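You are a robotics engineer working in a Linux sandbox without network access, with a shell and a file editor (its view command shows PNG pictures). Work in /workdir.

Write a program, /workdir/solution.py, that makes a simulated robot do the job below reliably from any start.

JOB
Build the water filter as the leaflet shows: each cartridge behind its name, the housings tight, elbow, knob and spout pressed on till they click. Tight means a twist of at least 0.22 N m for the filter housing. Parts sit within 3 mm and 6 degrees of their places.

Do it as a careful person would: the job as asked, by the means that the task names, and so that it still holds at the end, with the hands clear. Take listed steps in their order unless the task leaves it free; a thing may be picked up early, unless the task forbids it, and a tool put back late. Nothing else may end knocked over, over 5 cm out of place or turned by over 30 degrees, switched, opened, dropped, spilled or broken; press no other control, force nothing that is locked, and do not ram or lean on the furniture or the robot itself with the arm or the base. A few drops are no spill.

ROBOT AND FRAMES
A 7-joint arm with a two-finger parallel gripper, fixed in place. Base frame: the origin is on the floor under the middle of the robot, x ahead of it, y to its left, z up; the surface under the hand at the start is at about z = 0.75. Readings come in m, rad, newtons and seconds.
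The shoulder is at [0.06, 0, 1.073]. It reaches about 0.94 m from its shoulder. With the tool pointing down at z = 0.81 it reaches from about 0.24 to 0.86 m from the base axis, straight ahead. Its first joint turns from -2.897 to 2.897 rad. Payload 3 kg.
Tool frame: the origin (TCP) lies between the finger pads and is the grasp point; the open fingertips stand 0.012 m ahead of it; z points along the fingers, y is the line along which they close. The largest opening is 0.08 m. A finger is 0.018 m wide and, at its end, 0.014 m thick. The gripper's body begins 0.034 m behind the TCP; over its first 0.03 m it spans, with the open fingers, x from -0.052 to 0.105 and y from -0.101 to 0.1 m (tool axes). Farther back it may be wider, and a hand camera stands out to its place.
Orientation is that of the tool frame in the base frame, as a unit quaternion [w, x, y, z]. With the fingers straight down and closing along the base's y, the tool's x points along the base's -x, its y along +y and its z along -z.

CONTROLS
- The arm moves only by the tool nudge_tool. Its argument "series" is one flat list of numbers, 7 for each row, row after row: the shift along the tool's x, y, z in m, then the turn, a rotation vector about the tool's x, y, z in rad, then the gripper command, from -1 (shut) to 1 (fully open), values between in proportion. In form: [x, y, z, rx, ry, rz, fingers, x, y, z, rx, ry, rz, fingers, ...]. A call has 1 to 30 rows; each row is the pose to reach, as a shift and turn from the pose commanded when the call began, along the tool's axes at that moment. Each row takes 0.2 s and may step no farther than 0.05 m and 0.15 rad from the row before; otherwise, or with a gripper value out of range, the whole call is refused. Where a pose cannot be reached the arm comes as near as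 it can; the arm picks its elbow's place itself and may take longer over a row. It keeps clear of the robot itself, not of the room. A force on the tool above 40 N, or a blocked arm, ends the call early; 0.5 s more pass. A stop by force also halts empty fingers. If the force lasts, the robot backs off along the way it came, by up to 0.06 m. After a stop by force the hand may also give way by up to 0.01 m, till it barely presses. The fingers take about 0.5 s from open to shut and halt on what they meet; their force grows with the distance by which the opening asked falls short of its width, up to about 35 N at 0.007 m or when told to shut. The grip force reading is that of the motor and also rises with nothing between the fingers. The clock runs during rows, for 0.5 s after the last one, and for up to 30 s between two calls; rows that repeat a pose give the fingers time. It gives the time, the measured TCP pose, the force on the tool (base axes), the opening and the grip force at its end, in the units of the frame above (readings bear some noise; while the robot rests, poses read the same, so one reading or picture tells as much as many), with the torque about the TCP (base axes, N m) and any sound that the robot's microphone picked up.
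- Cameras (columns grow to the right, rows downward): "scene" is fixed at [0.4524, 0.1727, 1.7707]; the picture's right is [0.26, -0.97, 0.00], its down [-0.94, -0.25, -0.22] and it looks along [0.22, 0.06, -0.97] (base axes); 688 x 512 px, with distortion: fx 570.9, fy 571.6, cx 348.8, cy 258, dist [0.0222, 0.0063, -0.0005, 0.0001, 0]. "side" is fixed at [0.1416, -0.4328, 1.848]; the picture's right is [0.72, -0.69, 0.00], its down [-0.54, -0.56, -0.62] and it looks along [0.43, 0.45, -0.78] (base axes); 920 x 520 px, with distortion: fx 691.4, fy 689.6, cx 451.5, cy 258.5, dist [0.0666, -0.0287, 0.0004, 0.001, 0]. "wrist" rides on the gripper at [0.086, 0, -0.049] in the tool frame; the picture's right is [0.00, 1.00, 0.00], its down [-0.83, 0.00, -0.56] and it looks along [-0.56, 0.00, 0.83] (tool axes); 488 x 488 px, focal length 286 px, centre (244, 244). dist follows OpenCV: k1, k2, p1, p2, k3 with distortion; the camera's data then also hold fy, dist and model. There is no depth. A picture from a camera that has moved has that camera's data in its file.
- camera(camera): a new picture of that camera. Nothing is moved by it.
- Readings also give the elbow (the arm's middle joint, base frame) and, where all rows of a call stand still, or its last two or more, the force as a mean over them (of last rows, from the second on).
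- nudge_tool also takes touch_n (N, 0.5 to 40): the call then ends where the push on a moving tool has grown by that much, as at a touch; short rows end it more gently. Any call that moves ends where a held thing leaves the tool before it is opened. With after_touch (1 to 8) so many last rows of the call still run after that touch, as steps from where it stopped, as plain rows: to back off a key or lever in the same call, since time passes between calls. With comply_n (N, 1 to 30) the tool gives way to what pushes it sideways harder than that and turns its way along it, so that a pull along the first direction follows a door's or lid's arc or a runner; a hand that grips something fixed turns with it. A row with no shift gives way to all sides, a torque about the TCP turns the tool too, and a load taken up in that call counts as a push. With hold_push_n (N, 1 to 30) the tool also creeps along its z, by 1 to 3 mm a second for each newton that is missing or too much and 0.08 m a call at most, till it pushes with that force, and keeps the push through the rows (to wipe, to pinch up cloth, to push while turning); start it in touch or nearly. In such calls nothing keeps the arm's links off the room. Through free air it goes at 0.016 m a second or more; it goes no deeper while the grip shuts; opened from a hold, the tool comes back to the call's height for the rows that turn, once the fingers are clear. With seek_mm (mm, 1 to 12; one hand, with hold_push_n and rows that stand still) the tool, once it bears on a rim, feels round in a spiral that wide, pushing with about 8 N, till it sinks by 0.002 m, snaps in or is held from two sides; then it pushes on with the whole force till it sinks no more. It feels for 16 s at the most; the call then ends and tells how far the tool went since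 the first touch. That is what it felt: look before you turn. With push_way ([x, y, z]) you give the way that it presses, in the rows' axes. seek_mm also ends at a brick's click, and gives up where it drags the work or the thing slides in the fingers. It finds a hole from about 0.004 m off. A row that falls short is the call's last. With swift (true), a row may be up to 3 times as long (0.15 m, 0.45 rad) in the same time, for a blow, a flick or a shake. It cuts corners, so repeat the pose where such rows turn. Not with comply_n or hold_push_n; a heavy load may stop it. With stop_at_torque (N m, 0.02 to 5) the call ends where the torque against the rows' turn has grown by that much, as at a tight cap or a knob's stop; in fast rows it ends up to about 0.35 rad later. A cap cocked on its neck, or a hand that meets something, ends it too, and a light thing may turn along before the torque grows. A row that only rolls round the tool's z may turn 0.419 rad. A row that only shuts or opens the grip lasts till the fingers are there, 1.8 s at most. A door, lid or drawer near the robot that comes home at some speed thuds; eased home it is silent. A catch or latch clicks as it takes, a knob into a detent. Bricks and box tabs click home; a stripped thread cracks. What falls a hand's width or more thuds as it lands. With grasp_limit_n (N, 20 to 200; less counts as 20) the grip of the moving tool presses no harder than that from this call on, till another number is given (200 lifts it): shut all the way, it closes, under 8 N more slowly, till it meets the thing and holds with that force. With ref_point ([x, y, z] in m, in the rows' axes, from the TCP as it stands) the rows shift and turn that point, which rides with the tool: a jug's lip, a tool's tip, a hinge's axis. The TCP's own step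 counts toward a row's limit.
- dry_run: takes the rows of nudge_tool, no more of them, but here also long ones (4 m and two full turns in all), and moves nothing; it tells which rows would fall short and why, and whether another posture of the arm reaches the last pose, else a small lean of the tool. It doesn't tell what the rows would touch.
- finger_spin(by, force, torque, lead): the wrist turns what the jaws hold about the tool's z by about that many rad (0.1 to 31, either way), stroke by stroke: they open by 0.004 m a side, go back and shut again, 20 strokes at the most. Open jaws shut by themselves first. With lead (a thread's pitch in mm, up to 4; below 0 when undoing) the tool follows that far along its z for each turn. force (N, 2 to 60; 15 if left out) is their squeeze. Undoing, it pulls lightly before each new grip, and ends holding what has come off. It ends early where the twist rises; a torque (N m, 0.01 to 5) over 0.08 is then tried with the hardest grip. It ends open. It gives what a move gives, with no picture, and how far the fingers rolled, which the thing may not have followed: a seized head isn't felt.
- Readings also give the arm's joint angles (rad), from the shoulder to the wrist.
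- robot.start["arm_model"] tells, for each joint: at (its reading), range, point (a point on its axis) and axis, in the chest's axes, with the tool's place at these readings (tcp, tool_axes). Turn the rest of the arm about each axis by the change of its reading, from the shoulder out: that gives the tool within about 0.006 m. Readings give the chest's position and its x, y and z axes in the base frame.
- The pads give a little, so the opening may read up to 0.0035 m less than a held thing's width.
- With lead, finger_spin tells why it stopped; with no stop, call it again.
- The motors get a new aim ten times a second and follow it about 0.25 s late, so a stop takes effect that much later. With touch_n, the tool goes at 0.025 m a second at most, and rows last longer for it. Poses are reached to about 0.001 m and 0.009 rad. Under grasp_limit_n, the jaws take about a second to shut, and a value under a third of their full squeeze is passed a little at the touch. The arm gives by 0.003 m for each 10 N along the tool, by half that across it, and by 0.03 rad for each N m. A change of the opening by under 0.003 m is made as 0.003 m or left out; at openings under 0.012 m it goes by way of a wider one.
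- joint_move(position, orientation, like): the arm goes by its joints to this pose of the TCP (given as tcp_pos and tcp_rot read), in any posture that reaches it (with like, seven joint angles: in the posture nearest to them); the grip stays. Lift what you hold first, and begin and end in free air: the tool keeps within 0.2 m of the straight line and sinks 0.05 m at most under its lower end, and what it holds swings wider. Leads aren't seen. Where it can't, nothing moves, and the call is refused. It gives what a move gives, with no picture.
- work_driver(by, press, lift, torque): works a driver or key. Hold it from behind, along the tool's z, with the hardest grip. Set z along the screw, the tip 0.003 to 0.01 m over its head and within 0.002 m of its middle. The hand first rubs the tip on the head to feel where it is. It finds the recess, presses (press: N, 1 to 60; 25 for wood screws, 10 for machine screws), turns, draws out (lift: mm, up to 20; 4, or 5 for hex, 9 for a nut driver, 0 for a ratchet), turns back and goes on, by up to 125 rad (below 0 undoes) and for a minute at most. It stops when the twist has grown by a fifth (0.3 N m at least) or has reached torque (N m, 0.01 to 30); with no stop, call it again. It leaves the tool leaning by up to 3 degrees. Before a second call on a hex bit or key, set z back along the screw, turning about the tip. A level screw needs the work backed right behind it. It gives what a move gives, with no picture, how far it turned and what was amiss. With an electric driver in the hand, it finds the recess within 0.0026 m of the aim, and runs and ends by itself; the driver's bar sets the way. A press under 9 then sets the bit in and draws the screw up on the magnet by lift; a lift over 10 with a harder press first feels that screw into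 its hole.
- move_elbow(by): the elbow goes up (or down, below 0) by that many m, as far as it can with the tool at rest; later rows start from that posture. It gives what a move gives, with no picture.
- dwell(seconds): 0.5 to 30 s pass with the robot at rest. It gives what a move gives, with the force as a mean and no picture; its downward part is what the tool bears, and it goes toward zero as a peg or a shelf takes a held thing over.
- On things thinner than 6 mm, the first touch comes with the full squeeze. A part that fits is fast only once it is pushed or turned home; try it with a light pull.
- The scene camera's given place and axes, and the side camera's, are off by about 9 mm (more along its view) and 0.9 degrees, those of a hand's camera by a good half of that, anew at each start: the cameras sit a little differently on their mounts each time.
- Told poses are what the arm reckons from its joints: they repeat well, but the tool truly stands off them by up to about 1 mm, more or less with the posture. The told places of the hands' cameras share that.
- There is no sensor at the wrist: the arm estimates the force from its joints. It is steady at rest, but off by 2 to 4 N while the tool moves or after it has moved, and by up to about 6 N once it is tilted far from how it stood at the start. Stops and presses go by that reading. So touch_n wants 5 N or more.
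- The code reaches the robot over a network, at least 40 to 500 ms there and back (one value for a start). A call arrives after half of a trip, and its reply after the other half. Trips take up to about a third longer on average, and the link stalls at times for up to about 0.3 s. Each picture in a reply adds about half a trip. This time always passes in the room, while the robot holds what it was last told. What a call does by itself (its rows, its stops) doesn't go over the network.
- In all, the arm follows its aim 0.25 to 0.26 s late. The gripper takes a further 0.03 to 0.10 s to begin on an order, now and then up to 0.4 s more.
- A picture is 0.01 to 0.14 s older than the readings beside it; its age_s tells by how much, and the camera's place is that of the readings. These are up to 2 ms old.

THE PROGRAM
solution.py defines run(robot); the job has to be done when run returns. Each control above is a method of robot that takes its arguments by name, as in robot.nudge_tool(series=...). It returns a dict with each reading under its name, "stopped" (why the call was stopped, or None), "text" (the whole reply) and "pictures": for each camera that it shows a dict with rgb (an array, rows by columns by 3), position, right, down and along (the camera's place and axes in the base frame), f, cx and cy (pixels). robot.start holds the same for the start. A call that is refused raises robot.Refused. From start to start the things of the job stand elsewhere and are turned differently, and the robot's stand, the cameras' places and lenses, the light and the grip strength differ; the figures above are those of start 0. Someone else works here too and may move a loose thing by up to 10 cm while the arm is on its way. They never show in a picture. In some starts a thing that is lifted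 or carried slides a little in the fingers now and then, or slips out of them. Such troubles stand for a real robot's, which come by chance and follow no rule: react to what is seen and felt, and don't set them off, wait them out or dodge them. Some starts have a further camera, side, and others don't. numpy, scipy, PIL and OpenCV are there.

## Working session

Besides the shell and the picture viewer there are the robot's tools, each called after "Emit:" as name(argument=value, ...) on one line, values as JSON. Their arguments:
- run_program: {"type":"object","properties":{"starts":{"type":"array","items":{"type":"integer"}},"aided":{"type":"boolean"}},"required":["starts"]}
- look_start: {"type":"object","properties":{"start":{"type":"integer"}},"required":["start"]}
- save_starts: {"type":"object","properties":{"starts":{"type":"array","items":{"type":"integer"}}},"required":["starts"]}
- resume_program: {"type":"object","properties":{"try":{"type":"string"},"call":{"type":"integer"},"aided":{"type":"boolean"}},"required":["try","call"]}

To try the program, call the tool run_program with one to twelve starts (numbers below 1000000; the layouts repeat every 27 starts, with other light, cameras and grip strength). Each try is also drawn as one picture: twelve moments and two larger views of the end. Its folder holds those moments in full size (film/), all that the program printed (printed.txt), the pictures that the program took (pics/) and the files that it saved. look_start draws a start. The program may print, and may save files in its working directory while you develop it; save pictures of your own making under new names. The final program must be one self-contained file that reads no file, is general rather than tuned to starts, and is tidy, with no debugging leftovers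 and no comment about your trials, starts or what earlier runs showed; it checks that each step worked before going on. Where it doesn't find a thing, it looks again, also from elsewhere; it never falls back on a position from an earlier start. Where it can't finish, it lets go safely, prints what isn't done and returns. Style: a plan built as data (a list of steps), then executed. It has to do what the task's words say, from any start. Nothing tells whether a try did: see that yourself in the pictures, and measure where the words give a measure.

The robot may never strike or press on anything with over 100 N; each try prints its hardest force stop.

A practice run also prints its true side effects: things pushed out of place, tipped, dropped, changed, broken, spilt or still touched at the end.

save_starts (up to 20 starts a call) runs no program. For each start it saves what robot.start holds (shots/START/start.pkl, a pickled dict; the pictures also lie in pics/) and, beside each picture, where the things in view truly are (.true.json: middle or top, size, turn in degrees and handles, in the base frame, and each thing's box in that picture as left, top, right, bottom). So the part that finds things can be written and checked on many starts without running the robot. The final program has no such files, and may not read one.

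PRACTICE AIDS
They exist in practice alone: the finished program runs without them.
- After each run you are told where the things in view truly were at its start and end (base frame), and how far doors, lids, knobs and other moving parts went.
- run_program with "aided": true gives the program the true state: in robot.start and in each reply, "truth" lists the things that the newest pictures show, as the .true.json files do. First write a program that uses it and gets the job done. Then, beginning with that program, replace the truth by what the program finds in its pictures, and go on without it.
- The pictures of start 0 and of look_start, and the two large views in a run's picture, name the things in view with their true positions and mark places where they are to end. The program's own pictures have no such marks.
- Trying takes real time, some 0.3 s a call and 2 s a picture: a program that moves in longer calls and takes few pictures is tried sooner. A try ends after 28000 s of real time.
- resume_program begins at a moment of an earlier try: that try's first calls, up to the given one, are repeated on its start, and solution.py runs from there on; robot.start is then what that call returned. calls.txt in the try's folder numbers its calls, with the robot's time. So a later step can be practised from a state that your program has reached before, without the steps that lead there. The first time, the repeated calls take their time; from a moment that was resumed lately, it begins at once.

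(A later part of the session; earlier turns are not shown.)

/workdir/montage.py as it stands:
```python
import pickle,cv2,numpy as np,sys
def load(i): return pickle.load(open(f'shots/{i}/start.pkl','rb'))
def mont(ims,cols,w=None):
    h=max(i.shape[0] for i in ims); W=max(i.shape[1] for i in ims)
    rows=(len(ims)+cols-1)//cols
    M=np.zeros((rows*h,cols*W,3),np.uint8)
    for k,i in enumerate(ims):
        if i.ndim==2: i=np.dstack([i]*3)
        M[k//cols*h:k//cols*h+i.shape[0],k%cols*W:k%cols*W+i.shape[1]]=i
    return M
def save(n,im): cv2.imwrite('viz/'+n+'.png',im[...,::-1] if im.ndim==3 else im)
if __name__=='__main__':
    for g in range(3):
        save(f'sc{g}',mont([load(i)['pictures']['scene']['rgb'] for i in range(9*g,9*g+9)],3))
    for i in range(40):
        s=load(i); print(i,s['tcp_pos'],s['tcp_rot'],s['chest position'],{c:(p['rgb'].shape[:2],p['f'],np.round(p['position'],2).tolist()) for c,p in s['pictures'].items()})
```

```bash
cd /workdir && cat src/h_hand.py src/i_plan.py
```

```text
# ---------------------------------------------------------------------------------------------
# Taking, carrying and fastening
# ---------------------------------------------------------------------------------------------

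TIGHTENING_TORQUE = 0.32
THREAD_PITCH = 3.0
PROBES = [*(4 * MM * circle(Z, 6)), *(7.5 * MM * circle(Z, 10))]
SLIDES = [np.array([aside * MM, 0, down * MM, 0, pitch * DEG, 0]) for aside, down, pitch in (
    (0, 0, 0), (0, 6, 0), (0, 12, 0), (0, 18, 0), (0, 25, 0), (-6, 0, 0), (6, 0, 0),
    (0, 0, -8), (0, 0, 8), (0, 0, -16), (0, 0, 16))]


class Hold:
    """Follows a part in the fingers by how its look changes from the moment of the grasp.

    A part is taken to slide downward, unless the picture shows that it turned or went aside."""

    TURNS = np.array([2, 3, 3]) * DEG

    def __init__(self, kind, in_hand, tool, view):
        self.shape, self.downward = kind.shape, self.downward_in(tool)
        self.lever = length(placed(in_hand, kind.shape.outline)).max()
        first = self.appearance(tool @ in_hand, tool, view, (2 * MM, 2 * MM), self.TURNS)
        self.bias, self.clarity = between(first.pose, tool @ in_hand), first.support

    @staticmethod
    def downward_in(tool):
        return np.arctan2(-tool[2, 0], -tool[2, 2])

    def appearance(self, pose, tool, view, leeway, turns, slide=None):
        """The fit to a view: a close one, or a loose one that begins with the part slid."""
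        guess = Guess(Body(self.shape, pose), tool @ turned(Y, self.downward),
                      [leeway[0], 0.5 * MM, leeway[1], *turns])
        if slide is not None:
            guess.change, guess.doubt = slide, guess.doubt * [1, 1, 2, 1, 3, 1]
        fit([view], [guess], blur=2 if slide is None else 6)
        return guess

    def update(self, in_hand, tool, view):
        """The part's pose in the tool's frame, given where it was before."""
        swing, self.downward = self.downward_in(tool) - self.downward, self.downward_in(tool)
        across_sight = length(unit(tool[:3, 3] - view.eye)[:2])
        likely = (0.03 + np.array([np.sin(swing) ** 2, 2 * across_sight ** 6])) * MM
        pose = tool @ in_hand @ np.linalg.inv(self.bias)
        best = self.appearance(pose, tool, view, likely, [0.4 * MM / self.lever] * 3)
        for leeway, slides, gain in ((likely, [None], 0.08), (likely, SLIDES, 0.1),
                                     ((3 * MM, 2 * MM), SLIDES, 0.3)):
            if best.support < self.clarity - gain:
                rival = max((self.appearance(pose, tool, view, leeway, self.TURNS, slide)
                             for slide in slides), key=lambda guess: guess.support)
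                if rival.support > best.support + gain:
                    best = rival
        if best.support < support([view], Body(self.shape, pose)) + 0.15:
            return in_hand
        return between(tool, best.pose @ self.bias)


class Hand:
    """What the hand can do with things. Each action checks itself, and raises Mishap if amiss."""

    def __init__(self, bench):
        self.bench, self.arm, self.hold = bench, bench.arm, None

    def approach(self, thing, grip, views):
        """Brings the open fingers round a thing, after a last look from just before it."""
        bench, arm = self.bench, self.arm
        bench.tried.append(thing.pose @ grip.tool)
        arm.set_fingers(grip.opening)
        bench.go(thing.pose @ grip.tool @ BACK_OUT)
        view = bench.snap()
        bench.refine(thing, [*views, view], 2 * MM)
        if bench.support(thing, [view]) < 0.25:
            thing.found = False
            raise Mishap("it is not where it was seen")
        tool = thing.pose @ grip.tool
        arm.move_freely(tool @ pose_of(-0.03 * Z))
        if arm.feel(tool) > 2.5 * MM:
            arm.move(tool @ BACK_OUT)
            raise Mishap("the fingers met something on their way to it")

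    def grasp(self, thing, grip, views):
        bench, arm = self.bench, self.arm
        self.approach(thing, grip, views)
        arm.set_fingers(0)
        if abs(arm.width - grip.width) > 3 * MM:
            self.back_out(grip.opening)
            raise Mishap("the fingers did not close on it as they should")
        bench.held, bench.grip = thing, grip
        self.hold = Hold(thing.kind, bench.in_hand, arm.pose, bench.snap())

    def rise(self, height):
        arm = self.arm
        return arm.move(arm.within_reach(shifted(arm.pose, height * Z)), 0.006)

    def back_out(self, opening):
        arm = self.arm
        arm.set_fingers(opening)
        arm.expect_free(arm.move(arm.within_reach(arm.pose @ BACK_OUT), 0.008))

    def let_go(self, opening=None):
        bench = self.bench
        bench.held.pose, bench.held = self.arm.pose @ bench.in_hand, None
        self.back_out(opening or bench.grip.opening)

    def check_hold(self, view):
        """Sees how the part sits in the fingers. Returns how far it has strayed."""
        bench, before = self.bench, self.bench.load()
        in_hand = self.hold.update(bench.in_hand, self.arm.pose, view)
        bench.grip = bench.grip._replace(tool=np.linalg.inv(in_hand))
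        return length(bench.load() - before).max()

    def lift(self):
        """Lifts the part off its place. If it slides through the fingers, it is put back."""
        bench, arm = self.bench, self.arm
        start, grip = arm.pose, bench.grip
        arm.expect_free(self.rise(0.025))
        self.check_hold(bench.snap())
        if length((bench.in_hand @ grip.tool)[:3, 3]) > 10 * MM:
            arm.feel(start)
            self.let_go()
            raise Mishap("it slid through the fingers as it was lifted")

    def over(self, place, height):
        """The tool's pose that has the part at some height over a place."""
        return shifted(place.pose, height * Z) @ self.bench.grip.tool

    def aim(self, place):
        """Checks by sight both the hold and the thing that the part is to go on."""
        bench, view = self.bench, self.bench.snap()
        if self.check_hold(view) > 6 * MM:
            raise Mishap("it has slid in the fingers")
        if place.carrier:
            bench.refine(place.carrier, [view], 2 * MM)
            if bench.support(place.carrier, [view]) < 0.25:
                place.carrier.found = False
                raise Mishap(f"the {place.carrier.name} is not where it was seen")

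    def bring(self, place):
        """Carries the part to just above a place."""
        bench, arm = self.bench, self.arm
        bench.tried.append(self.over(place, 0))
        low = self.over(place, place.depth + 5 * MM)
        outline = np.vstack([placed(low, np.vstack([HAND, bench.load()])),
                             *finger_points(low[None], arm.width)])
        bench.go(arm.within_reach(shifted(low, max(bench.relief().lift_to_clear(outline), 0) * Z)))
        self.aim(place)
        arm.move_freely(self.over(place, place.depth + 5 * MM), 0.01)
        self.aim(place)
        arm.move_freely(self.over(place, place.depth + 4 * MM))

    def drop(self, place):
        """Lets a ring fall over its boss; the fingers part no more than the pin allows."""
        self.arm.feel(self.over(place, 0))
        self.let_go(9 * MM)

    def height_over(self, place):
        return (self.arm.pose - self.over(place, 0))[2, 3]

    def lower(self, place):
        """Lowers the part until it bears on something. Tells whether it went in."""
        arm = self.arm
        arm.feel(shifted(arm.pose, -(self.height_over(place) + 4 * MM) * Z), 6)
        if self.height_over(place) > 4 * MM and not arm.clicked:
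            arm.push_down(8, 3 * MM)
        return self.height_over(place) < 6.5 * MM or arm.clicked

    def insert(self, place):
        """Lowers the part into a place; if it lands on the rim, it is tried a little aside."""
        if self.lower(place):
            return
        for aside in placed(turned(Z, len(self.bench.tried)), PROBES):
            self.rise(4 * MM)
            self.arm.move_freely(shifted(self.over(place, place.depth + 4 * MM), aside))
            self.arm.feel(shifted(self.arm.pose, -8 * MM * Z), 6)
            if self.height_over(place) < place.depth - 2.5 * MM and self.lower(place):
                return
        raise Mishap("it did not find its way in")

    def stand(self, place):
        """Lowers the part until it stands, and lets go."""
        if place.depth:
            self.insert(place)
        elif self.arm.feel(self.over(place, -4 * MM)) > 10 * MM:
            raise Mishap("it came to rest too high")
        self.let_go()

    def cover(self, place):
        """Lowers a housing over its cartridge onto the thread, and lets go."""
        arm = self.arm
        if arm.feel(self.over(place, 12 * MM)) > 3 * MM:
            raise Mishap("it caught on its way down")
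        self.aim(place)
        arm.move(self.over(place, 11 * MM))
        arm.feel(self.over(place, -4 * MM))
        if self.height_over(place) > 6 * MM:
            arm.push_down(8, 5 * MM)
        if self.height_over(place) > 6 * MM:
            raise Mishap("it came to rest too high")
        self.let_go()

    def press(self, place):
        """Pushes the part in, harder each time, until it clicks, and lets go."""
        self.insert(place)
        for force, seek in ((16, 0), (24, 0), (30, 3 * MM), (30, 0)):
            if not self.arm.clicked:
                self.arm.push_down(force, seek)
        if not self.arm.clicked:
            raise Mishap("it did not click")
        self.let_go()

    def straddle(self, tools, costs, opening):
        """Takes the open fingers down to the cheapest of some tool poses, and returns it."""
        if not np.isfinite(costs).any():
            raise Mishap("its seat is out of reach")
        tool = tools[np.argmin(costs)]
        self.bench.tried.append(tool)
        self.arm.set_fingers(opening)
        self.bench.go(tool @ BACK_OUT)
        if self.arm.feel(tool) > 2.5 * MM:
            raise Mishap("the fingers met something on their way down")
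        return tool

    def pat_down(self, thing, seat):
        """Centres a ring on its boss and presses it down on both sides, for it may hang askew."""
        bench, arm = self.bench, self.arm
        slope = thing.pose[:3, 2] - Z
        across = unit(slope) if length(slope) > 6 * DEG else arm.pose[:3, 1]
        tools = seat @ SPINS @ SEAL_PRESS.tool
        costs = Room(bench, thing, bench.base).costs(tools, np.full(len(tools), SEAL_PRESS.opening))
        costs -= 20 * (tools[:, :3, 1] @ across) ** 2 + tools[:, :3, 1] @ arm.pose[:3, 1]
        tool = self.straddle(tools, costs, SEAL_PRESS.opening)
        arm.set_fingers(SEAL_PRESS.width + 10 * MM)
        arm.move_freely(shifted(tool, 18 * MM * Z), 0.006)
        arm.set_fingers(SEAL_PRESS.width)
        arm.feel(tool, stride=0.0015)
        self.back_out(SEAL_PRESS.width + 4 * MM)

    def tighten(self, thing, seat):
        """Screws a standing housing down until the twist is reached."""
        bench, arm = self.bench, self.arm
        tools = shifted(seat, (thing.pose - seat)[2, 3] * Z) @ SPINS @ CAP_GRIP.tool
        costs = Room(bench, thing).costs(tools, np.full(len(tools), CAP_GRIP.opening))
        self.straddle(tools, costs, CAP_GRIP.opening)
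        for _ in range(3):
            stopped = arm.note(bench.robot.finger_spin(by=16, force=30, torque=TIGHTENING_TORQUE,
                                                       lead=THREAD_PITCH))
            if stopped:
                break
        self.back_out(CAP_GRIP.opening)
        if "rose to the torque" not in (stopped or ""):
            raise Mishap(f"it did not come tight ({stopped})")

    def slide(self, thing, shift, views):
        """Slides a thing along the table."""
        bench, arm = self.bench, self.arm
        (costs,), _ = Room(bench).rate(thing.kind, [thing.pose])
        costs += [grip.cost for grip in thing.kind.grips]
        if not np.isfinite(costs).any():
            raise Mishap(f"there is no way to grip the {thing.name}")
        grip = thing.kind.grips[np.argmin(costs)]
        self.grasp(thing, grip, views)
        try:
            arm.expect_free(arm.move(shifted(arm.pose, shift), 0.005))
        finally:
            self.let_go()

    def recover(self):
        """Gets the hand back into free air, and notes whether and how it still holds its part."""
        bench, arm = self.bench, self.arm
        if bench.held and arm.width < bench.grip.width / 2:
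            lost, bench.held = bench.held, None
            lost.pose, lost.found = arm.pose @ bench.in_hand, False
            arm.note(bench.robot.dwell(seconds=2))
        self.rise(0.025)
        if bench.held:
            self.check_hold(bench.snap())


# ---------------------------------------------------------------------------------------------
# The plan and its execution
# ---------------------------------------------------------------------------------------------

ATTEMPTS = 12


class Step(NamedTuple):
    """A part and its seat on the base (mm).

    It is let go `release` above the seat, after going `depth` into or over what takes it.
    `fasten` takes it there from just above. `secure` follows, with `secure_grip`, once it is on
    its seat to within `leeway` (mm and degrees).
    """
    name: str
    kind: Kind
    at: tuple
    height: float
    depth: float
    fasten: Callable
    release: float = 0.0
    secure: Callable = None
    secure_grip: Grip = None
    leeway: tuple = (4, 4.5)

    @property
    def seat(self):
        return pose_of(np.r_[self.at, self.height] * MM)

    def goal(self, base):
        return Place(base, shifted(self.seat, self.release * MM * Z), self.depth * MM)

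    def misfit(self, base, thing):
        """How far a part is aside of the seat and above it, and by what angle it is turned."""
        offset = between(base.pose @ self.seat, thing.pose)
        angle = np.arccos(min(offset[2, 2], 1)) if self.kind.round else length(turn_of(offset))
        return length(offset[:2, 3]), offset[2, 3], angle

    def is_engaged(self, base, thing):
        aside, above, angle = self.misfit(base, thing)
        return (thing.found and aside < self.leeway[0] * MM and above < 12 * MM
                and angle < self.leeway[1] * DEG)

    def is_home(self, base, thing):
        aside, above, angle = self.misfit(base, thing)
        return aside < 4 * MM and above < 2.8 * MM and angle < 4.5 * DEG


class Builder:
    """Carries out the steps of a plan, and checks each of them."""

    def __init__(self, robot, plan):
        self.robot, self.to_do = robot, list(plan)
        self.bench = Bench(robot, [Thing(step.name, step.kind) for step in plan])
        self.hand, self.arm = Hand(self.bench), self.bench.arm
        self.approved_site, self.tries_with_grip, self.hemmed_in = np.zeros(3), 0, set()

    def attempt(self, name, stage):
        """Repeats a stage until it tells of success."""
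        troubled = False
        for _ in range(ATTEMPTS):
            try:
                if troubled:
                    self.hand.recover()
                troubled = False
                if stage():
                    return True
            except (Mishap, self.robot.Refused) as trouble:
                print(f"{name}: {trouble}")
                troubled = True
        return False

    def strain(self, shift):
        """The cost of the most awkward step that is left, with the base shifted."""
        trial, worst = copy.copy(self.bench), 0.0
        trial.base = replace(trial.base, pose=shifted(trial.base.pose, shift))
        for step in self.to_do:
            kind = replace(step.kind, grips=[step.secure_grip]) if step.secure else step.kind
            part = Thing(step.name, kind, found=True)
            trial.loose = [part]
            worst = max(worst, Route(trial, part, step.goal(trial.base)).direct.min())
            trial.join_to_base(part, step.seat)
        return min(worst, DEAD_END_COST)

    def better_site(self):
        """The shift of the base toward the robot that is needed to reach all its seats, if any."""
        bench, base = self.bench, self.bench.base
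        best, least = None, self.strain(np.zeros(3)) - 2.5
        relief, homeward = bench.relief(base), self.arm.linkage.azimuth(base.middle) + np.pi
        for distance in (0.04, 0.08, 0.12, 0.16):
            for veer in (0, -0.3, 0.3, -0.7, 0.7):
                shift = distance * heading(homeward + veer)
                swept = base.outline + np.linspace(shift / 4, shift, 4)[:, None]
                is_open = relief.is_bare(swept) and bench.indoors(swept, 0.01).all()
                if is_open and least > 3 + 15 * distance:
                    cost = self.strain(shift) + 15 * distance
                    if cost < least:
                        best, least = shift, cost
        return best

    def base_is_handy(self):
        """Tells whether the base stands well; if not, it is slid nearer."""
        bench, base = self.bench, self.bench.base
        bench.find_missing()
        if length(base.pose[:3, 3] - self.approved_site) > 0.015:
            shift = self.better_site()
            if shift is not None:
                self.hand.slide(base, shift, bench.locate(base))
                bench.locate(base)
                return False
            self.approved_site = base.pose[:3, 3].copy()
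        return True

    def route(self, thing, via_stop=False):
        """The way of a part. One that is not yet due only goes aside, away from the one that is."""
        due = self.bench.due
        goal = next(step for step in self.to_do if step.kind is thing.kind).goal(self.bench.base)
        if thing is due:
            return Route(self.bench, thing, goal, via_stop)
        return Route(self.bench, thing, goal, via_stop=True, spare=due)

    def take(self, thing):
        """Grasps a part, if there is a grip that leads on."""
        views = self.bench.locate(thing)
        grip = self.route(thing).first_grip()
        if grip is not None:
            self.hand.grasp(thing, grip, views)
            self.tries_with_grip, self.arm.clicked = 0, False
        return grip is not None

    def take_or_make_room(self, thing):
        """Grasps a part. If it is hemmed in, its like go first; then a neighbour is taken away."""
        if self.take(thing):
            return

        def leeway(other):
            offsets = other.outline - thing.middle
            return (length(offsets[:, :2]) - 0.6 * offsets[:, 2]).min()

        if thing in self.hemmed_in:
            for other in sorted(self.bench.loose, key=leeway):
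                if other is not thing and leeway(other) < 0.04 and self.take(other):
                    return
        self.hemmed_in.add(thing)
        self.bench.loose.sort(key=lambda each: each is thing)
        raise Mishap("no grip leads to its place")

    def deliver(self, via_stop=False):
        """Takes the held part to its place and tells so, or else to a stop on the way."""
        bench, hand, thing = self.bench, self.hand, self.bench.held
        self.tries_with_grip += 1
        bench.find_missing()
        route = self.route(thing, via_stop or self.tries_with_grip % 4 == 0)
        place = route.destination()
        hand.bring(place)
        if place.carrier is not bench.base:
            hand.stand(place)
            return False
        self.to_do[0].fasten(hand, place)
        thing.pose = route.goal.pose
        return True

    def inspect(self, thing):
        """Looks at a part on its seat from two sides, to see how it sits."""
        bench, base = self.bench, self.bench.base
        thing.pose = base.pose @ bench.seat
        views = [bench.look_at_thing(thing)]
        views.append(bench.look_at_thing(thing, views))
        base.found = bench.refine(base, views).support > 0.3
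        thing.found = bench.is_seated(thing, views, least_support=0.4)
        if not thing.found:
            raise Mishap("it is not to be seen in its place")

    def advance(self, step):
        """Takes a step's part one stage on. Tells whether it is now home."""
        bench, base, pressed = self.bench, self.bench.base, step.fasten is Hand.press
        thing = next(each for each in bench.loose if each.kind is step.kind)
        bench.due, bench.seat = thing, step.seat
        if not bench.held and not self.base_is_handy():
            return False
        if not bench.held and not step.is_engaged(base, thing):
            self.take_or_make_room(thing)
            self.hand.lift()
        if bench.held:
            if not self.deliver():
                return False
        elif pressed and not self.arm.clicked:
            if not self.take(thing):
                raise Mishap("there is no grip to press it with")
            self.hand.press(step.goal(base))
        if step.secure:
            step.secure(self.hand, thing, base.pose @ step.seat)
        self.inspect(thing)
        if not step.is_home(base, thing) or pressed and not self.arm.clicked:
            return False
        bench.join_to_base(thing, step.seat)
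        return True

    def do(self, step):
        self.bench.tried.clear()
        return self.attempt(step.name, lambda: self.advance(step))

    def build(self):
        if self.attempt("looking round", self.bench.survey):
            while self.to_do and self.do(self.to_do[0]):
                self.to_do.pop(0)

    def withdraw(self):
        """Puts down what the hand still holds, and takes the hand clear."""
        bench, arm = self.bench, self.arm

        def put_aside():
            if bench.held:
                self.deliver(via_stop=True)
            return True

        def leave():
            if bench.held:
                arm.feel(shifted(arm.pose, (TABLE - arm.pose[2, 3]) * Z))
                self.hand.let_go()
            return not self.hand.rise(max(TABLE + 0.28 - arm.pose[2, 3], 0.01))

        self.attempt("putting down", put_aside)
        self.attempt("withdrawing", leave)


PLAN = [
    *(Step("seal ring", RING, boss, PLATE_TOP, 0, Hand.drop, release=17,
           secure=Hand.pat_down, secure_grip=SEAL_PRESS, leeway=(8, 25)) for boss in BOSSES),
    Step("sediment cartridge", SEDIMENT, BOSSES[0], BOSS_TOP, 16, Hand.stand),
    Step("carbon cartridge", CARBON, BOSSES[1], BOSS_TOP, 16, Hand.stand),
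    Step("mineral cartridge", MINERAL, BOSSES[2], BOSS_TOP, 16, Hand.stand),
    *(Step("housing", HOUSING, boss, 32, 94, Hand.cover, release=6,
           secure=Hand.tighten, secure_grip=CAP_GRIP) for boss in BOSSES),
    Step("elbow", ELBOW, INLET, 30, 14, Hand.press),
    Step("knob", KNOB, VALVE, 33.3, 12, Hand.press),
    Step("spout", SPOUT, OUTLET, 30, 14, Hand.press),
]


def run(robot):
    builder = Builder(robot, PLAN)
    builder.build()
    builder.withdraw()
    if builder.to_do:
        print("Not done:", ", ".join(step.name for step in builder.to_do))
    else:
        print("The water filter is built.")
```

```bash
cd /workdir && cat inject.py && sed -n 75,160p runs/025_start109/trace.txt | cut -c1-230
```

```text
# ---- fault injection ----
DONE = set()
def once(key):
    if key in DONE: return False
    DONE.add(key); return True
def lose(hand, place, height):
    arm = hand.arm
    say('INJECT drop', hand.bench.held.name)
    arm.feel(hand.over(place, height))
    start = arm.pose
    arm.set_fingers(hand.bench.grip.opening if hand.bench.held.kind is not RING else 9 * MM)
    arm.move(arm.within_reach(arm.pose @ BACK_OUT), 0.008)
    arm.set_fingers(0)
    raise Mishap("the part slipped (injected)")
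_lower, _cover, _drop, _rise = Hand.lower, Hand.cover, Hand.drop, Hand.rise
def lower(self, place):
    t = self.bench.held
    if place.carrier is self.bench.base and t.kind is not CARBON and once(t.name): lose(self, place, 8 * MM)
    return _lower(self, place)
def cover(self, place):
    if once('housing'): lose(self, place, 25 * MM)
    return _cover(self, place)
def drop(self, place):
    if once('ring'): lose(self, place, 0)
    return _drop(self, place)
def rise(self, height):
    t = self.bench.held
    if t and t.kind is CARBON and once('stay'):
        say('INJECT stay behind')
        self.arm.set_fingers(0.05); r = _rise(self, 0.021); self.arm.set_fingers(0); return _rise(self, 0.004)
    return _rise(self, height)
Hand.lower, Hand.rise = lower, rise
PLAN[:] = [s._replace(fasten={_cover: cover, _drop: drop}.get(s.fasten, s.fasten)) for s in PLAN]
[227]   seated? sediment cartridge True 4 [0.54] err[0.2, 0.4, 0.3] z0.792 t0
[231]   seated? sediment cartridge True 2 [0.57] err[0.8, -1.4, 0.5] z0.792 t0
[231]   inspect sediment cartridge [3.6, -1.3] 2.4 sup [0.57] err[0.8, -1.4, 0.5] z0.792 t0
[231] STEP carbon cartridge t=552 cpu 94 rss 356
[234]   stayed carbon cartridge True 0.53 err[0.1, -1.0, 0.2] z0.758 t0
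[234]   grasp carbon cartridge w40 lean 0.5
[238]   support carbon cartridge 0.59 err[-0.1, -0.3, 1.2] z0.758 t0
[242]   grasped w=39.5 bias [-0.2, -0.5, 0.5] [-0.1, 0.3, -0.0] 0.58
[242] INJECT stay behind
[247]   hold sup 0.37 err[-0.5, 0.2, 22.3] z0.762 t0
[247]   bring to base lean 0.1
[250]   hold sup 0.34 err[-0.6, -0.1, 22.1] z0.794 t0
[250]   support base 0.66 err[0.2, 1.2, 1.2]
[252]   hold sup 0.36 err[-0.2, -0.1, 21.9] z0.792 t0
[252]   support base 0.66 err[0.2, 1.4, 1.1]
[255]     nudge_tool {'touch_n': 6} z=0.8859 F [-0.9, -1.5, 2.1] w 0.0402 stopped in row 3: TOUCH
[256]     nudge_tool {'touch_n': 6} z=0.8858 F [-1.7, 0.1, 0.9] w 0.0402 stopped in row 2: TOUCH
[256]   feel left 24.8
[257]     nudge_tool {'hold_push_n': 8, 'push_way': [-0.001715380747549969, 0.0010276290259219182, 0.9999980007217394], 'seek_mm': 3.0} z=0.8856 F [-0.7, 3.6, 7.0] w 0.0402 the tool went since the first touch: [0.0006, -0.0015, -0
[257]   pushed (8, 0.003) [0.7, -1.4, -0.2] F [-0.7  3.6  7. ] t=608
[261]     nudge_tool {'touch_n': 6} z=0.8858 F [-0.6, 0.4, -1.5] w 0.0402 stopped in row 3: TOUCH
[262]     nudge_tool {'touch_n': 6} z=0.8858 F [-0.3, 0.0, -0.6] w 0.0402 stopped in row 3: TOUCH
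[262]   feel left 8.0
[266]     nudge_tool {'touch_n': 6} z=0.8862 F [-2.6, 0.6, 0.9] w 0.0402 stopped in row 3: TOUCH
[267]     nudge_tool {'touch_n': 6} z=0.8862 F [-2.3, 0.7, 0.9] w 0.0402 stopped in row 3: TOUCH
[267]   feel left 8.3
[271]     nudge_tool {'touch_n': 6} z=0.8862 F [-0.5, 0.9, 0.3] w 0.0402 stopped in row 3: TOUCH
[272]     nudge_tool {'touch_n': 6} z=0.8862 F [-0.5, -0.2, 0.0] w 0.0402 stopped in row 2: TOUCH
[272]   feel left 8.1
[276]     nudge_tool {'touch_n': 6} z=0.8859 F [-0.7, -3.5, -0.4] w 0.0402 stopped in row 3: TOUCH
[277]     nudge_tool {'touch_n': 6} z=0.8859 F [-1.2, -3.4, 0.8] w 0.0402 stopped in row 3: TOUCH
[277]   feel left 8.1
[281]     nudge_tool {'touch_n': 6} z=0.8862 F [1.8, 0.1, -0.1] w 0.0402 stopped in row 3: TOUCH
[282]     nudge_tool {'touch_n': 6} z=0.8862 F [3.0, -1.0, -0.6] w 0.0402 stopped in row 3: TOUCH
[282]   feel left 8.1
[286]     nudge_tool {'touch_n': 6} z=0.8860 F [0.2, -0.1, 0.4] w 0.0402 stopped in row 3: TOUCH
[287]     nudge_tool {'touch_n': 6} z=0.8859 F [0.1, -0.5, -0.6] w 0.0402 stopped in row 2: TOUCH
[287]   feel left 7.8
[291]     nudge_tool {'touch_n': 6} z=0.8866 F [0.8, 0.5, -0.7] w 0.0402 stopped in row 3: TOUCH
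[292]     nudge_tool {'touch_n': 6} z=0.8866 F [-0.7, -0.2, 0.3] w 0.0402 stopped in row 3: TOUCH
[292]   feel left 8.0
[296]     nudge_tool {'touch_n': 6} z=0.8868 F [0.1, 1.7, 0.5] w 0.0402 stopped in row 3: TOUCH
[297]     nudge_tool {'touch_n': 6} z=0.8868 F [-0.1, 1.4, 0.6] w 0.0402 stopped in row 3: TOUCH
[297]   feel left 8.4
[301]     nudge_tool {'touch_n': 6} z=0.8864 F [-4.5, 0.9, 1.9] w 0.0402 stopped in row 3: TOUCH
[302]     nudge_tool {'touch_n': 6} z=0.8864 F [-4.1, 1.5, 1.3] w 0.0402 stopped in row 2: TOUCH
[302]   feel left 7.7
[306]     nudge_tool {'touch_n': 6} z=0.8860 F [-0.7, 0.3, 0.8] w 0.0402 stopped in row 3: TOUCH
[307]     nudge_tool {'touch_n': 6} z=0.8860 F [0.5, 0.4, -0.2] w 0.0402 stopped in row 3: TOUCH
[307]   feel left 8.0
[311]     nudge_tool {'touch_n': 6} z=0.8859 F [-1.0, -1.2, 0.8] w 0.04 stopped in row 3: TOUCH
[312]     nudge_tool {'touch_n': 6} z=0.8859 F [-0.6, -0.5, 0.8] w 0.04 stopped in row 3: TOUCH
[312]   feel left 8.1
[316]     nudge_tool {'touch_n': 6} z=0.8862 F [-1.0, -0.4, -0.1] w 0.0402 stopped in row 3: TOUCH
[317]     nudge_tool {'touch_n': 6} z=0.8862 F [-1.4, 0.2, 0.6] w 0.0402 stopped in row 3: TOUCH
[317]   feel left 8.1
[321]     nudge_tool {'touch_n': 6} z=0.8859 F [-1.3, -4.2, 0.3] w 0.04 stopped in row 3: TOUCH
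[322]     nudge_tool {'touch_n': 6} z=0.8860 F [-0.4, -4.0, 0.7] w 0.04 stopped in row 3: TOUCH
[322]   feel left 8.2
[326]     nudge_tool {'touch_n': 6} z=0.8865 F [3.7, -0.9, 0.1] w 0.0402 stopped in row 3: TOUCH
[327]     nudge_tool {'touch_n': 6} z=0.8865 F [3.2, 0.3, 0.6] w 0.0402 stopped in row 3: TOUCH
[327]   feel left 8.4
[331]     nudge_tool {'touch_n': 6} z=0.8843 F [1.7, -1.2, -0.1] w 0.0398 stopped in row 2: TOUCH
[332]     nudge_tool {'touch_n': 6} z=0.8843 F [0.1, -1.2, -0.3] w 0.0398 stopped in row 2: TOUCH
[332]   feel left 7.0
[336]     nudge_tool {'touch_n': 6} z=0.8841 F [-0.7, 0.0, 0.9] w 0.0398 stopped in row 3: TOUCH
[337]     nudge_tool {'touch_n': 6} z=0.8841 F [-0.5, -0.1, 0.7] w 0.0398 stopped in row 2: TOUCH
[337]   feel left 6.5
[337] !! carbon cartridge: it did not find its way in
[339]   hold sup 0.30 err[-2.8, 0.9, 18.6] z0.817 t3
[339]   bring to base lean 0.2
[342]   hold sup 0.33 err[-0.2, -0.2, 18.9] z0.796 t1
[342]   support base 0.59 err[0.2, 1.3, 1.7]
[345]   hold [-0.2, -0.6, 13.3] [-0.7, -8.0, -0.0] sup 0.31 err[-3.6, -0.5, 5.8] z0.796 t1
[345] !! carbon cartridge: it has slid in the fingers
[347]   hold sup 0.50 err[-3.6, 0.4, 6.0] z0.82 t2
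[347]   bring to base lean 7.9
[350]   hold sup 0.46 err[2.0, -1.0, 5.4] z0.807 t7
[350]   support base 0.71 err[-0.1, 0.4, 0.7]
[353]   hold [0.1, 1.4, -0.6] [0.3, 1.1, 1.1] sup 0.41 err[2.8, 0.4, 5.9] z0.806 t8
[353]   support base 0.70 err[-0.1, 0.3, 0.5]
[356]     nudge_tool {'touch_n': 6} z=0.8991 F [0.3, -0.6, 1.2] w 0.0398 stopped in row 2: TOUCH
[357]     nudge_tool {'touch_n': 6} z=0.8991 F [1.1, 0.2, -0.7] w 0.0398 stopped in row 2: TOUCH
[357]   feel left 26.3
[358]     nudge_tool {'hold_push_n': 8, 'push_way': [-0.12284622939648937, 0.004711943017062233, 0.9924145310887329], 'seek_mm': 3.0} z=0.8839 F [1.0, 0.4, -0.1] w 0.0398 the tool went since the first touch: [0.0031, 0.0007, -0.01
[358]   pushed (8, 0.003) [3.2, 0.7, -15.2] F [ 1.   0.4 -0.1] t=731
```

```bash
cd /workdir && cat src/*.py > solution.py && awk 'length>100' solution.py | wc -l && python -c "import solution" && wc -l solution.py
```

```text
0
2286 solution.py
```

```bash
cd /workdir && cat dev.py | head -150 && cat dv.py && cat rp.py && ls runs/025_start109 | head -20 && ls runs/025_start109/pics | sed -n 60,90p
```

```text
# ---- development only ----
import pickle, time, traceback, sys, resource
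def usage(): return 'cpu %.0f rss %.0f' % (time.process_time(), resource.getrusage(0).ru_maxrss / 1000)

KNOWN = ('time', 'tcp_pos', 'tcp_rot', 'wrist_force', 'torque', 'gripper_width', 'finger_force', 'joint angles', 'elbow', 'joints allow', 'chest', 'mean force', 'stops so far', 'mean torque')


class Proxy:
    """Records everything for offline study."""
    def __init__(self, robot):
        self._r, self.log, self.Refused = robot, [], robot.Refused
        self.start = robot.start
        self.truth = []
        self._keep('start', {}, robot.start)

    def _keep(self, name, kw, r):
        r = dict(r)
        r['pictures'] = {c: dict(p, rgb=cv2.imencode('.jpg', np.asarray(p['rgb']), [cv2.IMWRITE_JPEG_QUALITY, 97, cv2.IMWRITE_JPEG_SAMPLING_FACTOR, cv2.IMWRITE_JPEG_SAMPLING_FACTOR_444])[1]) for c, p in (r.get('pictures') or {}).items() if name == 'camera' or c == 'scene'}
        if r.get('truth'): self.truth = r['truth']
        self.log.append((name, kw, r))
        if name not in ('camera', 'start'):
            extra = [l for l in r['text'].split('\n') if l and not l.startswith(KNOWN)]
            if extra: say('   ', name, {k: v for k, v in kw.items() if k != 'series'}, 'z=%.4f' % r['tcp_pos'][2], 'F', r['wrist_force'], 'w', r['gripper_width'], ' | '.join(extra).replace('the force on the tool changed by as much as was asked', 'TOUCH').replace("; the commanded pose now lies on the row's line, as far along as the tool got", ''))

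    def __getattr__(self, name):
        def call(**kw):
            r = getattr(self._r, name)(**kw)
            self._keep(name, kw, r)
            return r
        return call


DEV = dict(lines=[], states=[])
def say(*a):
    with open('trace.txt', 'a') as f:
        f.write(f"[{len(DEV['robot'].log) - 1 if 'robot' in DEV else 0}] " + ' '.join(map(str, a)) + '\n')
def mm(v): return np.round(np.asarray(v) * 1000, 1).tolist()
def dg(v): return np.round(np.degrees(v), 1).tolist()
def terr(thing):
    T = [t for t in DEV['robot'].truth if thing.name.split()[0] in t['name'] and 'centre' in t]
    if not T or thing.pose is None: return ''
    m = thing.middle if thing.name != 'base' else thing.pose[:3, 3] + 0.029 * Z
    t = min(T, key=lambda t: length(m - t['centre']))
    return f"err{mm(m - t['centre'])}" + ('' if thing.name == 'base' else f" z{t['foot_top_z'][0]} t{t.get('tilt')}" + ('' if thing.kind.round else f" y{t['yaw']}"))
def wrap(cls, name, after=None, before=None):
    f = getattr(cls, name)
    def g(self, *a, **k):
        pre = before(self, *a, **k) if before else None
        r = f(self, *a, **k)
        if after: after(self, r, pre, *a, **k)
        return r
    setattr(cls, name, g)
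_fit = fit
def fit(views, guesses, *a, **k):
    _fit(views, guesses, *a, **k); DEV['g'] = guesses
def state(b):
    DEV['states'].append(dict(call=len(DEV['robot'].log) - 1, off=b.mount.offset, cast=b.mount.cast, things=[(t.name, t.pose, t.found) for t in (b.base, *b.boards, *b.loose)], held=b.held and b.held.name, grip=b.grip and tuple(b.grip), holders=b.holders, tray=b.tray and b.boards.index(b.tray), fence=b.fence))
wrap(Bench, 'snap', lambda s, r, p: state(s))
wrap(Bench, 'support', lambda s, r, p, t, v: say('  support', t.name, '%.2f' % r, terr(t)))
wrap(Bench, 'spot', lambda s, r, p, t, v, near=None: DEV.get('surveyed') and say('  spot', t.name, r, len(v), terr(t)) or (not r and say('  MISSED', t.name)))
wrap(Bench, 'find', None, lambda s, t: say('  FIND', t.name))
wrap(Bench, 'has_stayed', lambda s, r, p, t, v: say('  stayed', t.name, r, '%.2f' % s.likeness(t, v), terr(t)))
wrap(Bench, 'survey', lambda s, r, p: (DEV.update(surveyed=1), say('survey t=%.0f' % s.arm.reading['time'], mm(s.mount.offset[:3, 3]), dg(turn_of(s.mount.offset)))))
wrap(Hand, 'grasp', lambda s, r, p, t, g, v: say('  grasped w=%.1f' % (s.arm.width * 1000), 'bias', mm(s.hold.bias[:3, 3]), dg(turn_of(s.hold.bias)), '%.2f' % s.hold.clarity), lambda s, t, g, v: say('  grasp', t.name, 'w%.0f' % (g.width * 1000), 'lean', dg(length(lean_and_spin(t.pose @ g.tool)[0]))))
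def _held(s, r, p, v):
    b = s.bench; d = b.in_hand @ np.linalg.inv(p); b.bodies()
    say('  hold', *((mm(d[:3, 3]), dg(turn_of(d))) if r > 1e-6 else ()), 'sup %.2f' % DEV['g'][0].support, terr(b.held))
wrap(Hand, 'check_hold', _held, lambda s, v: s.bench.in_hand)
wrap(Hand, 'bring', None, lambda s, p: say('  bring to', p.carrier.name if p.carrier else 'table', 'lean', dg(length(lean_and_spin(s.over(p, 0))[0]))))
wrap(Builder, 'inspect', lambda s, r, p, t: say('  inspect', t.name, mm(s.to_do[0].misfit(s.bench.base, t)[:2]), dg(s.to_do[0].misfit(s.bench.base, t)[2]), 'sup', [round(g.support, 2) for g in DEV['g']], terr(t)))
wrap(Builder, 'do', None, lambda s, st: say('STEP', st.name, 't=%.0f' % s.bench.arm.reading['time'], usage()))
wrap(Arm, 'feel', lambda s, r, p, *a, **k: r > 0.0015 and say('  feel left %.1f' % (r * 1000)))
_print = print
def print(*a):
    say('!!', *a); DEV['n'] = DEV.get('n', 0) + 1
    if DEV['n'] < 6 or 'built' in a[0] or 'Not done' in a[0]: _print(*[str(x)[:300] for x in a])
_run = run
def run(robot):
    DEV['robot'] = robot = Proxy(robot)
    try:
        _run(robot)
    except Exception:
        print(traceback.format_exc())
    say('END', usage())
    pickle.dump(robot.log, open('log.pkl', 'wb'))
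    pickle.dump(DEV['states'], open('states.pkl', 'wb'))
wrap(Builder, 'strain', lambda s, r, p, sh: say('  strain', mm(sh), '%.1f' % r))
wrap(Arm, 'push_down', lambda s, r, p, *a: say('  pushed', a, mm((s.pose - p)[:3, 3]), 'F', s.force, 't=%.0f' % s.reading['time']), lambda s, *a: s.pose)
wrap(Bench, 'is_seated', lambda s, r, p, t, v, *a, **k: (r or 'within' not in k) and t is s.due and say('  seated?', t.name, r, len(v), [round(g.support, 2) for g in DEV['g']][:3], terr(t)))
import pickle,glob,time,sys,os
exec(''.join(open(f'/workdir/src/{f}').read() for f in sorted(os.listdir('/workdir/src')) if f.endswith('.py')))
from montage import mont,save
from cam import bright
np.set_printoptions(precision=3,suppress=True,linewidth=170)
def surveys(): return {int(f.split('start')[1].split('/')[0]):f for f in sorted(glob.glob('/workdir/runs/01[01]*/survey.pkl'))}
def load_survey(i):
    d=pickle.load(open(surveys()[i],'rb')); mount=Mount(); views=[]; T={}
    for l in d['log']:
        p=l['pic']; p['rgb']=cv2.imdecode(p['rgb'],1)
        for t in l['truth'] or []: T[t['name'],tuple(np.round(t['centre'],2))]=t
        if l['cam']=='wrist':
            F=finger_points(l['tool'][None],l['width'])[0]; views.append(View(p,mount,np.split(F,2)))
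    d['start']['pictures']['scene']['rgb']=cv2.imdecode(d['start']['pictures']['scene']['rgb'],1)
    return d,mount,views,list(T.values())
def draw(view,bodies,others=(),sc=1,crop=False,g=0.7):
    P=[contour(b,view.eye)[0] for b in bodies]
    im=bright(view.rgb,g); lo=np.zeros(2,int)
    if P:
        P=np.vstack(P); P=P[view.shows(P)&~hidden(P,view.eye,[*bodies,*others])]; uv=view.project(P)
    else: uv=np.zeros((0,2))
    if crop and len(uv):
        lo=np.maximum(uv.min(0)-14,0).astype(int); hi=np.minimum(uv.max(0)+14,488).astype(int); sc=crop/(hi-lo).max(); im=im[lo[1]:hi[1],lo[0]:hi[0]]
    im=cv2.resize(im,None,fx=sc,fy=sc,interpolation=cv2.INTER_CUBIC)
    for u in (uv-lo+0.5)*sc-0.5: cv2.circle(im,(int(u[0]*8),int(u[1]*8)),7,(255,255,0),-1,cv2.LINE_AA,3)
    return im
def tpose(t,z=None): return pose_of((*t['centre'][:2],t['foot_top_z'][0] if z is None else z),t['yaw']*DEG*Z)
def load_log(pat):
    log=pickle.load(open(sorted(glob.glob(f'/workdir/runs/{pat}/log.pkl'))[-1],'rb'))
    for n,k,r in log:
        for p in r['pictures'].values(): p['rgb']=cv2.imdecode(p['rgb'],1)
    return log
def log_views(log,mount):
    """views with tool, width, truth, call number"""
    out=[]
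    for c,(n,k,r) in enumerate(log):
        if 'tcp_pos' in r: tool=pose_of(r['tcp_pos'],Rotation.from_quat(np.roll(r['tcp_rot'],-1)).as_rotvec()); w=r['gripper_width']
        if n=='camera' and 'wrist' in r['pictures']:
            v=View(r['pictures']['wrist'],mount,np.split(finger_points(tool[None],w)[0],2)); v.tool,v.width,v.truth,v.call=tool,w,r.get('truth'),c; out.append(v)
    return out
def all_truth(views):
    T={}
    for v in views:
        for t in v.truth or []: T[t['name'],tuple(np.round(t['centre'],2))]=t
    return list(T.values())
def sheet(views,cols=4,sc=.75,bodies=None):
    ims=[]
    for v in views:
        im=np.ascontiguousarray(np.uint8(draw(v,bodies or [],sc=sc,g=.8))); cv2.putText(im,str(v.call),(4,18),0,.6,(255,255,0),2); ims.append(im)
    save('m',mont(ims,cols))
KINDS={'seal ring':RING,'sediment cartridge':SEDIMENT,'carbon cartridge':CARBON,'mineral cartridge':MINERAL,'housing':HOUSING,'elbow':ELBOW,'knob':KNOB,'spout':SPOUT,'base':BASE,'board':BOARD}
def load_run(pat,calls=None):
    """views by call number, each with .state"""
    d=sorted(glob.glob(f'/workdir/runs/{pat}'))[-1]
    log=pickle.load(open(d+'/log.pkl','rb')); S={s['call']:s for s in pickle.load(open(d+'/states.pkl','rb'))}; out={}
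    for c,(n,k,r) in enumerate(log):
        if 'tcp_pos' in r: tool=pose_of(r['tcp_pos'],Rotation.from_quat(np.roll(r['tcp_rot'],-1)).as_rotvec()); w=r['gripper_width']
        if c in S and (calls is None or (calls(S[c]) if callable(calls) else c in calls)):
            m=Mount(); m.offset,m.cast=S[c]['off'],S[c]['cast']; p=dict(r['pictures']['wrist']); p['rgb']=cv2.imdecode(p['rgb'],1)
            v=View(p,m,np.split(finger_points(tool[None],w)[0],2)); v.tool,v.width,v.truth,v.call,v.state=tool,w,r.get('truth'),c,S[c]
            v.things=[Thing(n,KINDS[n],p,f) for n,p,f in S[c]['things']]
            v.held=S[c]['held'] and Thing(S[c]['held'],KINDS[S[c]['held']],tool@np.linalg.inv(S[c]['grip'][0]),True)
            out[c]=v
    return out
def label(im,t):
    im=np.ascontiguousarray(np.uint8(im)); cv2.putText(im,str(t),(4,18),0,.6,(255,255,0),2); return im
# offline replay of a clean run's survey from its pictures
from dv import *
import json
from PIL import Image
def pics(run):
    P=sorted([p[:-4] for p in glob.glob(f'runs/{run}/pics/*_wrist.png') if not p.split('/')[-1].startswith('000')],key=lambda p:int(p.split('/')[-1].split('_')[0]))
    return P
def load(p,w,mount):
    j=json.load(open(p+'.json')); j['rgb']=np.array(Image.open(p+'.png').convert('RGB'))
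    r,d,a=map(np.array,(j['right'],j['down'],j['along']))
    x=unit(-0.83*d-0.56*a); z=unit(-0.56*d+0.83*a); R=np.c_[x,r,z]
    tool=np.eye(4); tool[:3,:3]=Rotation.from_matrix(R).as_matrix(); tool[:3,3]=np.array(j['position'])-tool[:3,:3]@CAMERA
    v=View(j,mount,np.split(finger_points(tool[None],w)[0],2)); v.tool=tool; return v
class Fake:
    Refused=Exception
    def __init__(s,n): s.start=pickle.load(open(f'shots/{n}/start.pkl','rb'))
def bench_for(run,n):
    b=Bench(Fake(n),[Thing(s.name,s.kind) for s in PLAN]); P=pics(run); b.seen=[]
    b.go=lambda t:None
    def snap():
        v=load(P[len(b.seen)],.08,b.mount); b.seen.append(v); return v
    b.snap=snap; b.look_at=lambda *a,**k:snap()
    return b
def truth(n):
    T={}
    for f in glob.glob(f'shots/{n}/pics/*.true.json'):
        for t in json.load(open(f))['things']: T[t['name'],tuple(np.round(t.get('centre',[0]),2))]=t
    return list(T.values())
class Stop(Exception): pass
def surveyed(run):
    n=int(run.split('start')[1]); b=bench_for(run,n); f=f'/tmp/sv_{run}.pkl'
    if not os.path.exists(f):
        def loc(t): raise Stop
        b.locate=loc
        try: b.survey()
        except Stop: pass
        pickle.dump(([(t.pose,t.found) for t in (b.base,*b.boards,*b.loose)],b.mount.offset,b.mount.cast,b.fence),open(f,'wb'))
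        b=bench_for(run,n)
    S,b.mount.offset,b.mount.cast,b.fence=pickle.load(open(f,'rb'))
    for t,(p,fd) in zip((b.base,*b.boards,*b.loose),S): t.pose,t.found=p,fd
    cams=[int(l.split()[0]) for l in open(f'runs/{run}/calls.txt') if l.strip().endswith('camera')]
    P=dict(zip(cams,pics(run)))
    b.view=lambda c,w=.064: load(P[c],w,b.mount)
    return b
calls.txt
film
film.png
log.pkl
pics
printed.txt
solution.py
states.pkl
trace.txt
134_wrist.png
137_wrist.json
137_wrist.png
142_wrist.json
142_wrist.png
147_wrist.json
147_wrist.png
150_wrist.json
150_wrist.png
154_wrist.json
154_wrist.png
156_wrist.json
156_wrist.png
177_wrist.json
177_wrist.png
180_wrist.json
180_wrist.png
182_wrist.json
182_wrist.png
187_wrist.json
187_wrist.png
193_wrist.json
193_wrist.png
195_wrist.json
195_wrist.png
198_wrist.json
198_wrist.png
200_wrist.json
200_wrist.png
218_wrist.json
218_wrist.png
```

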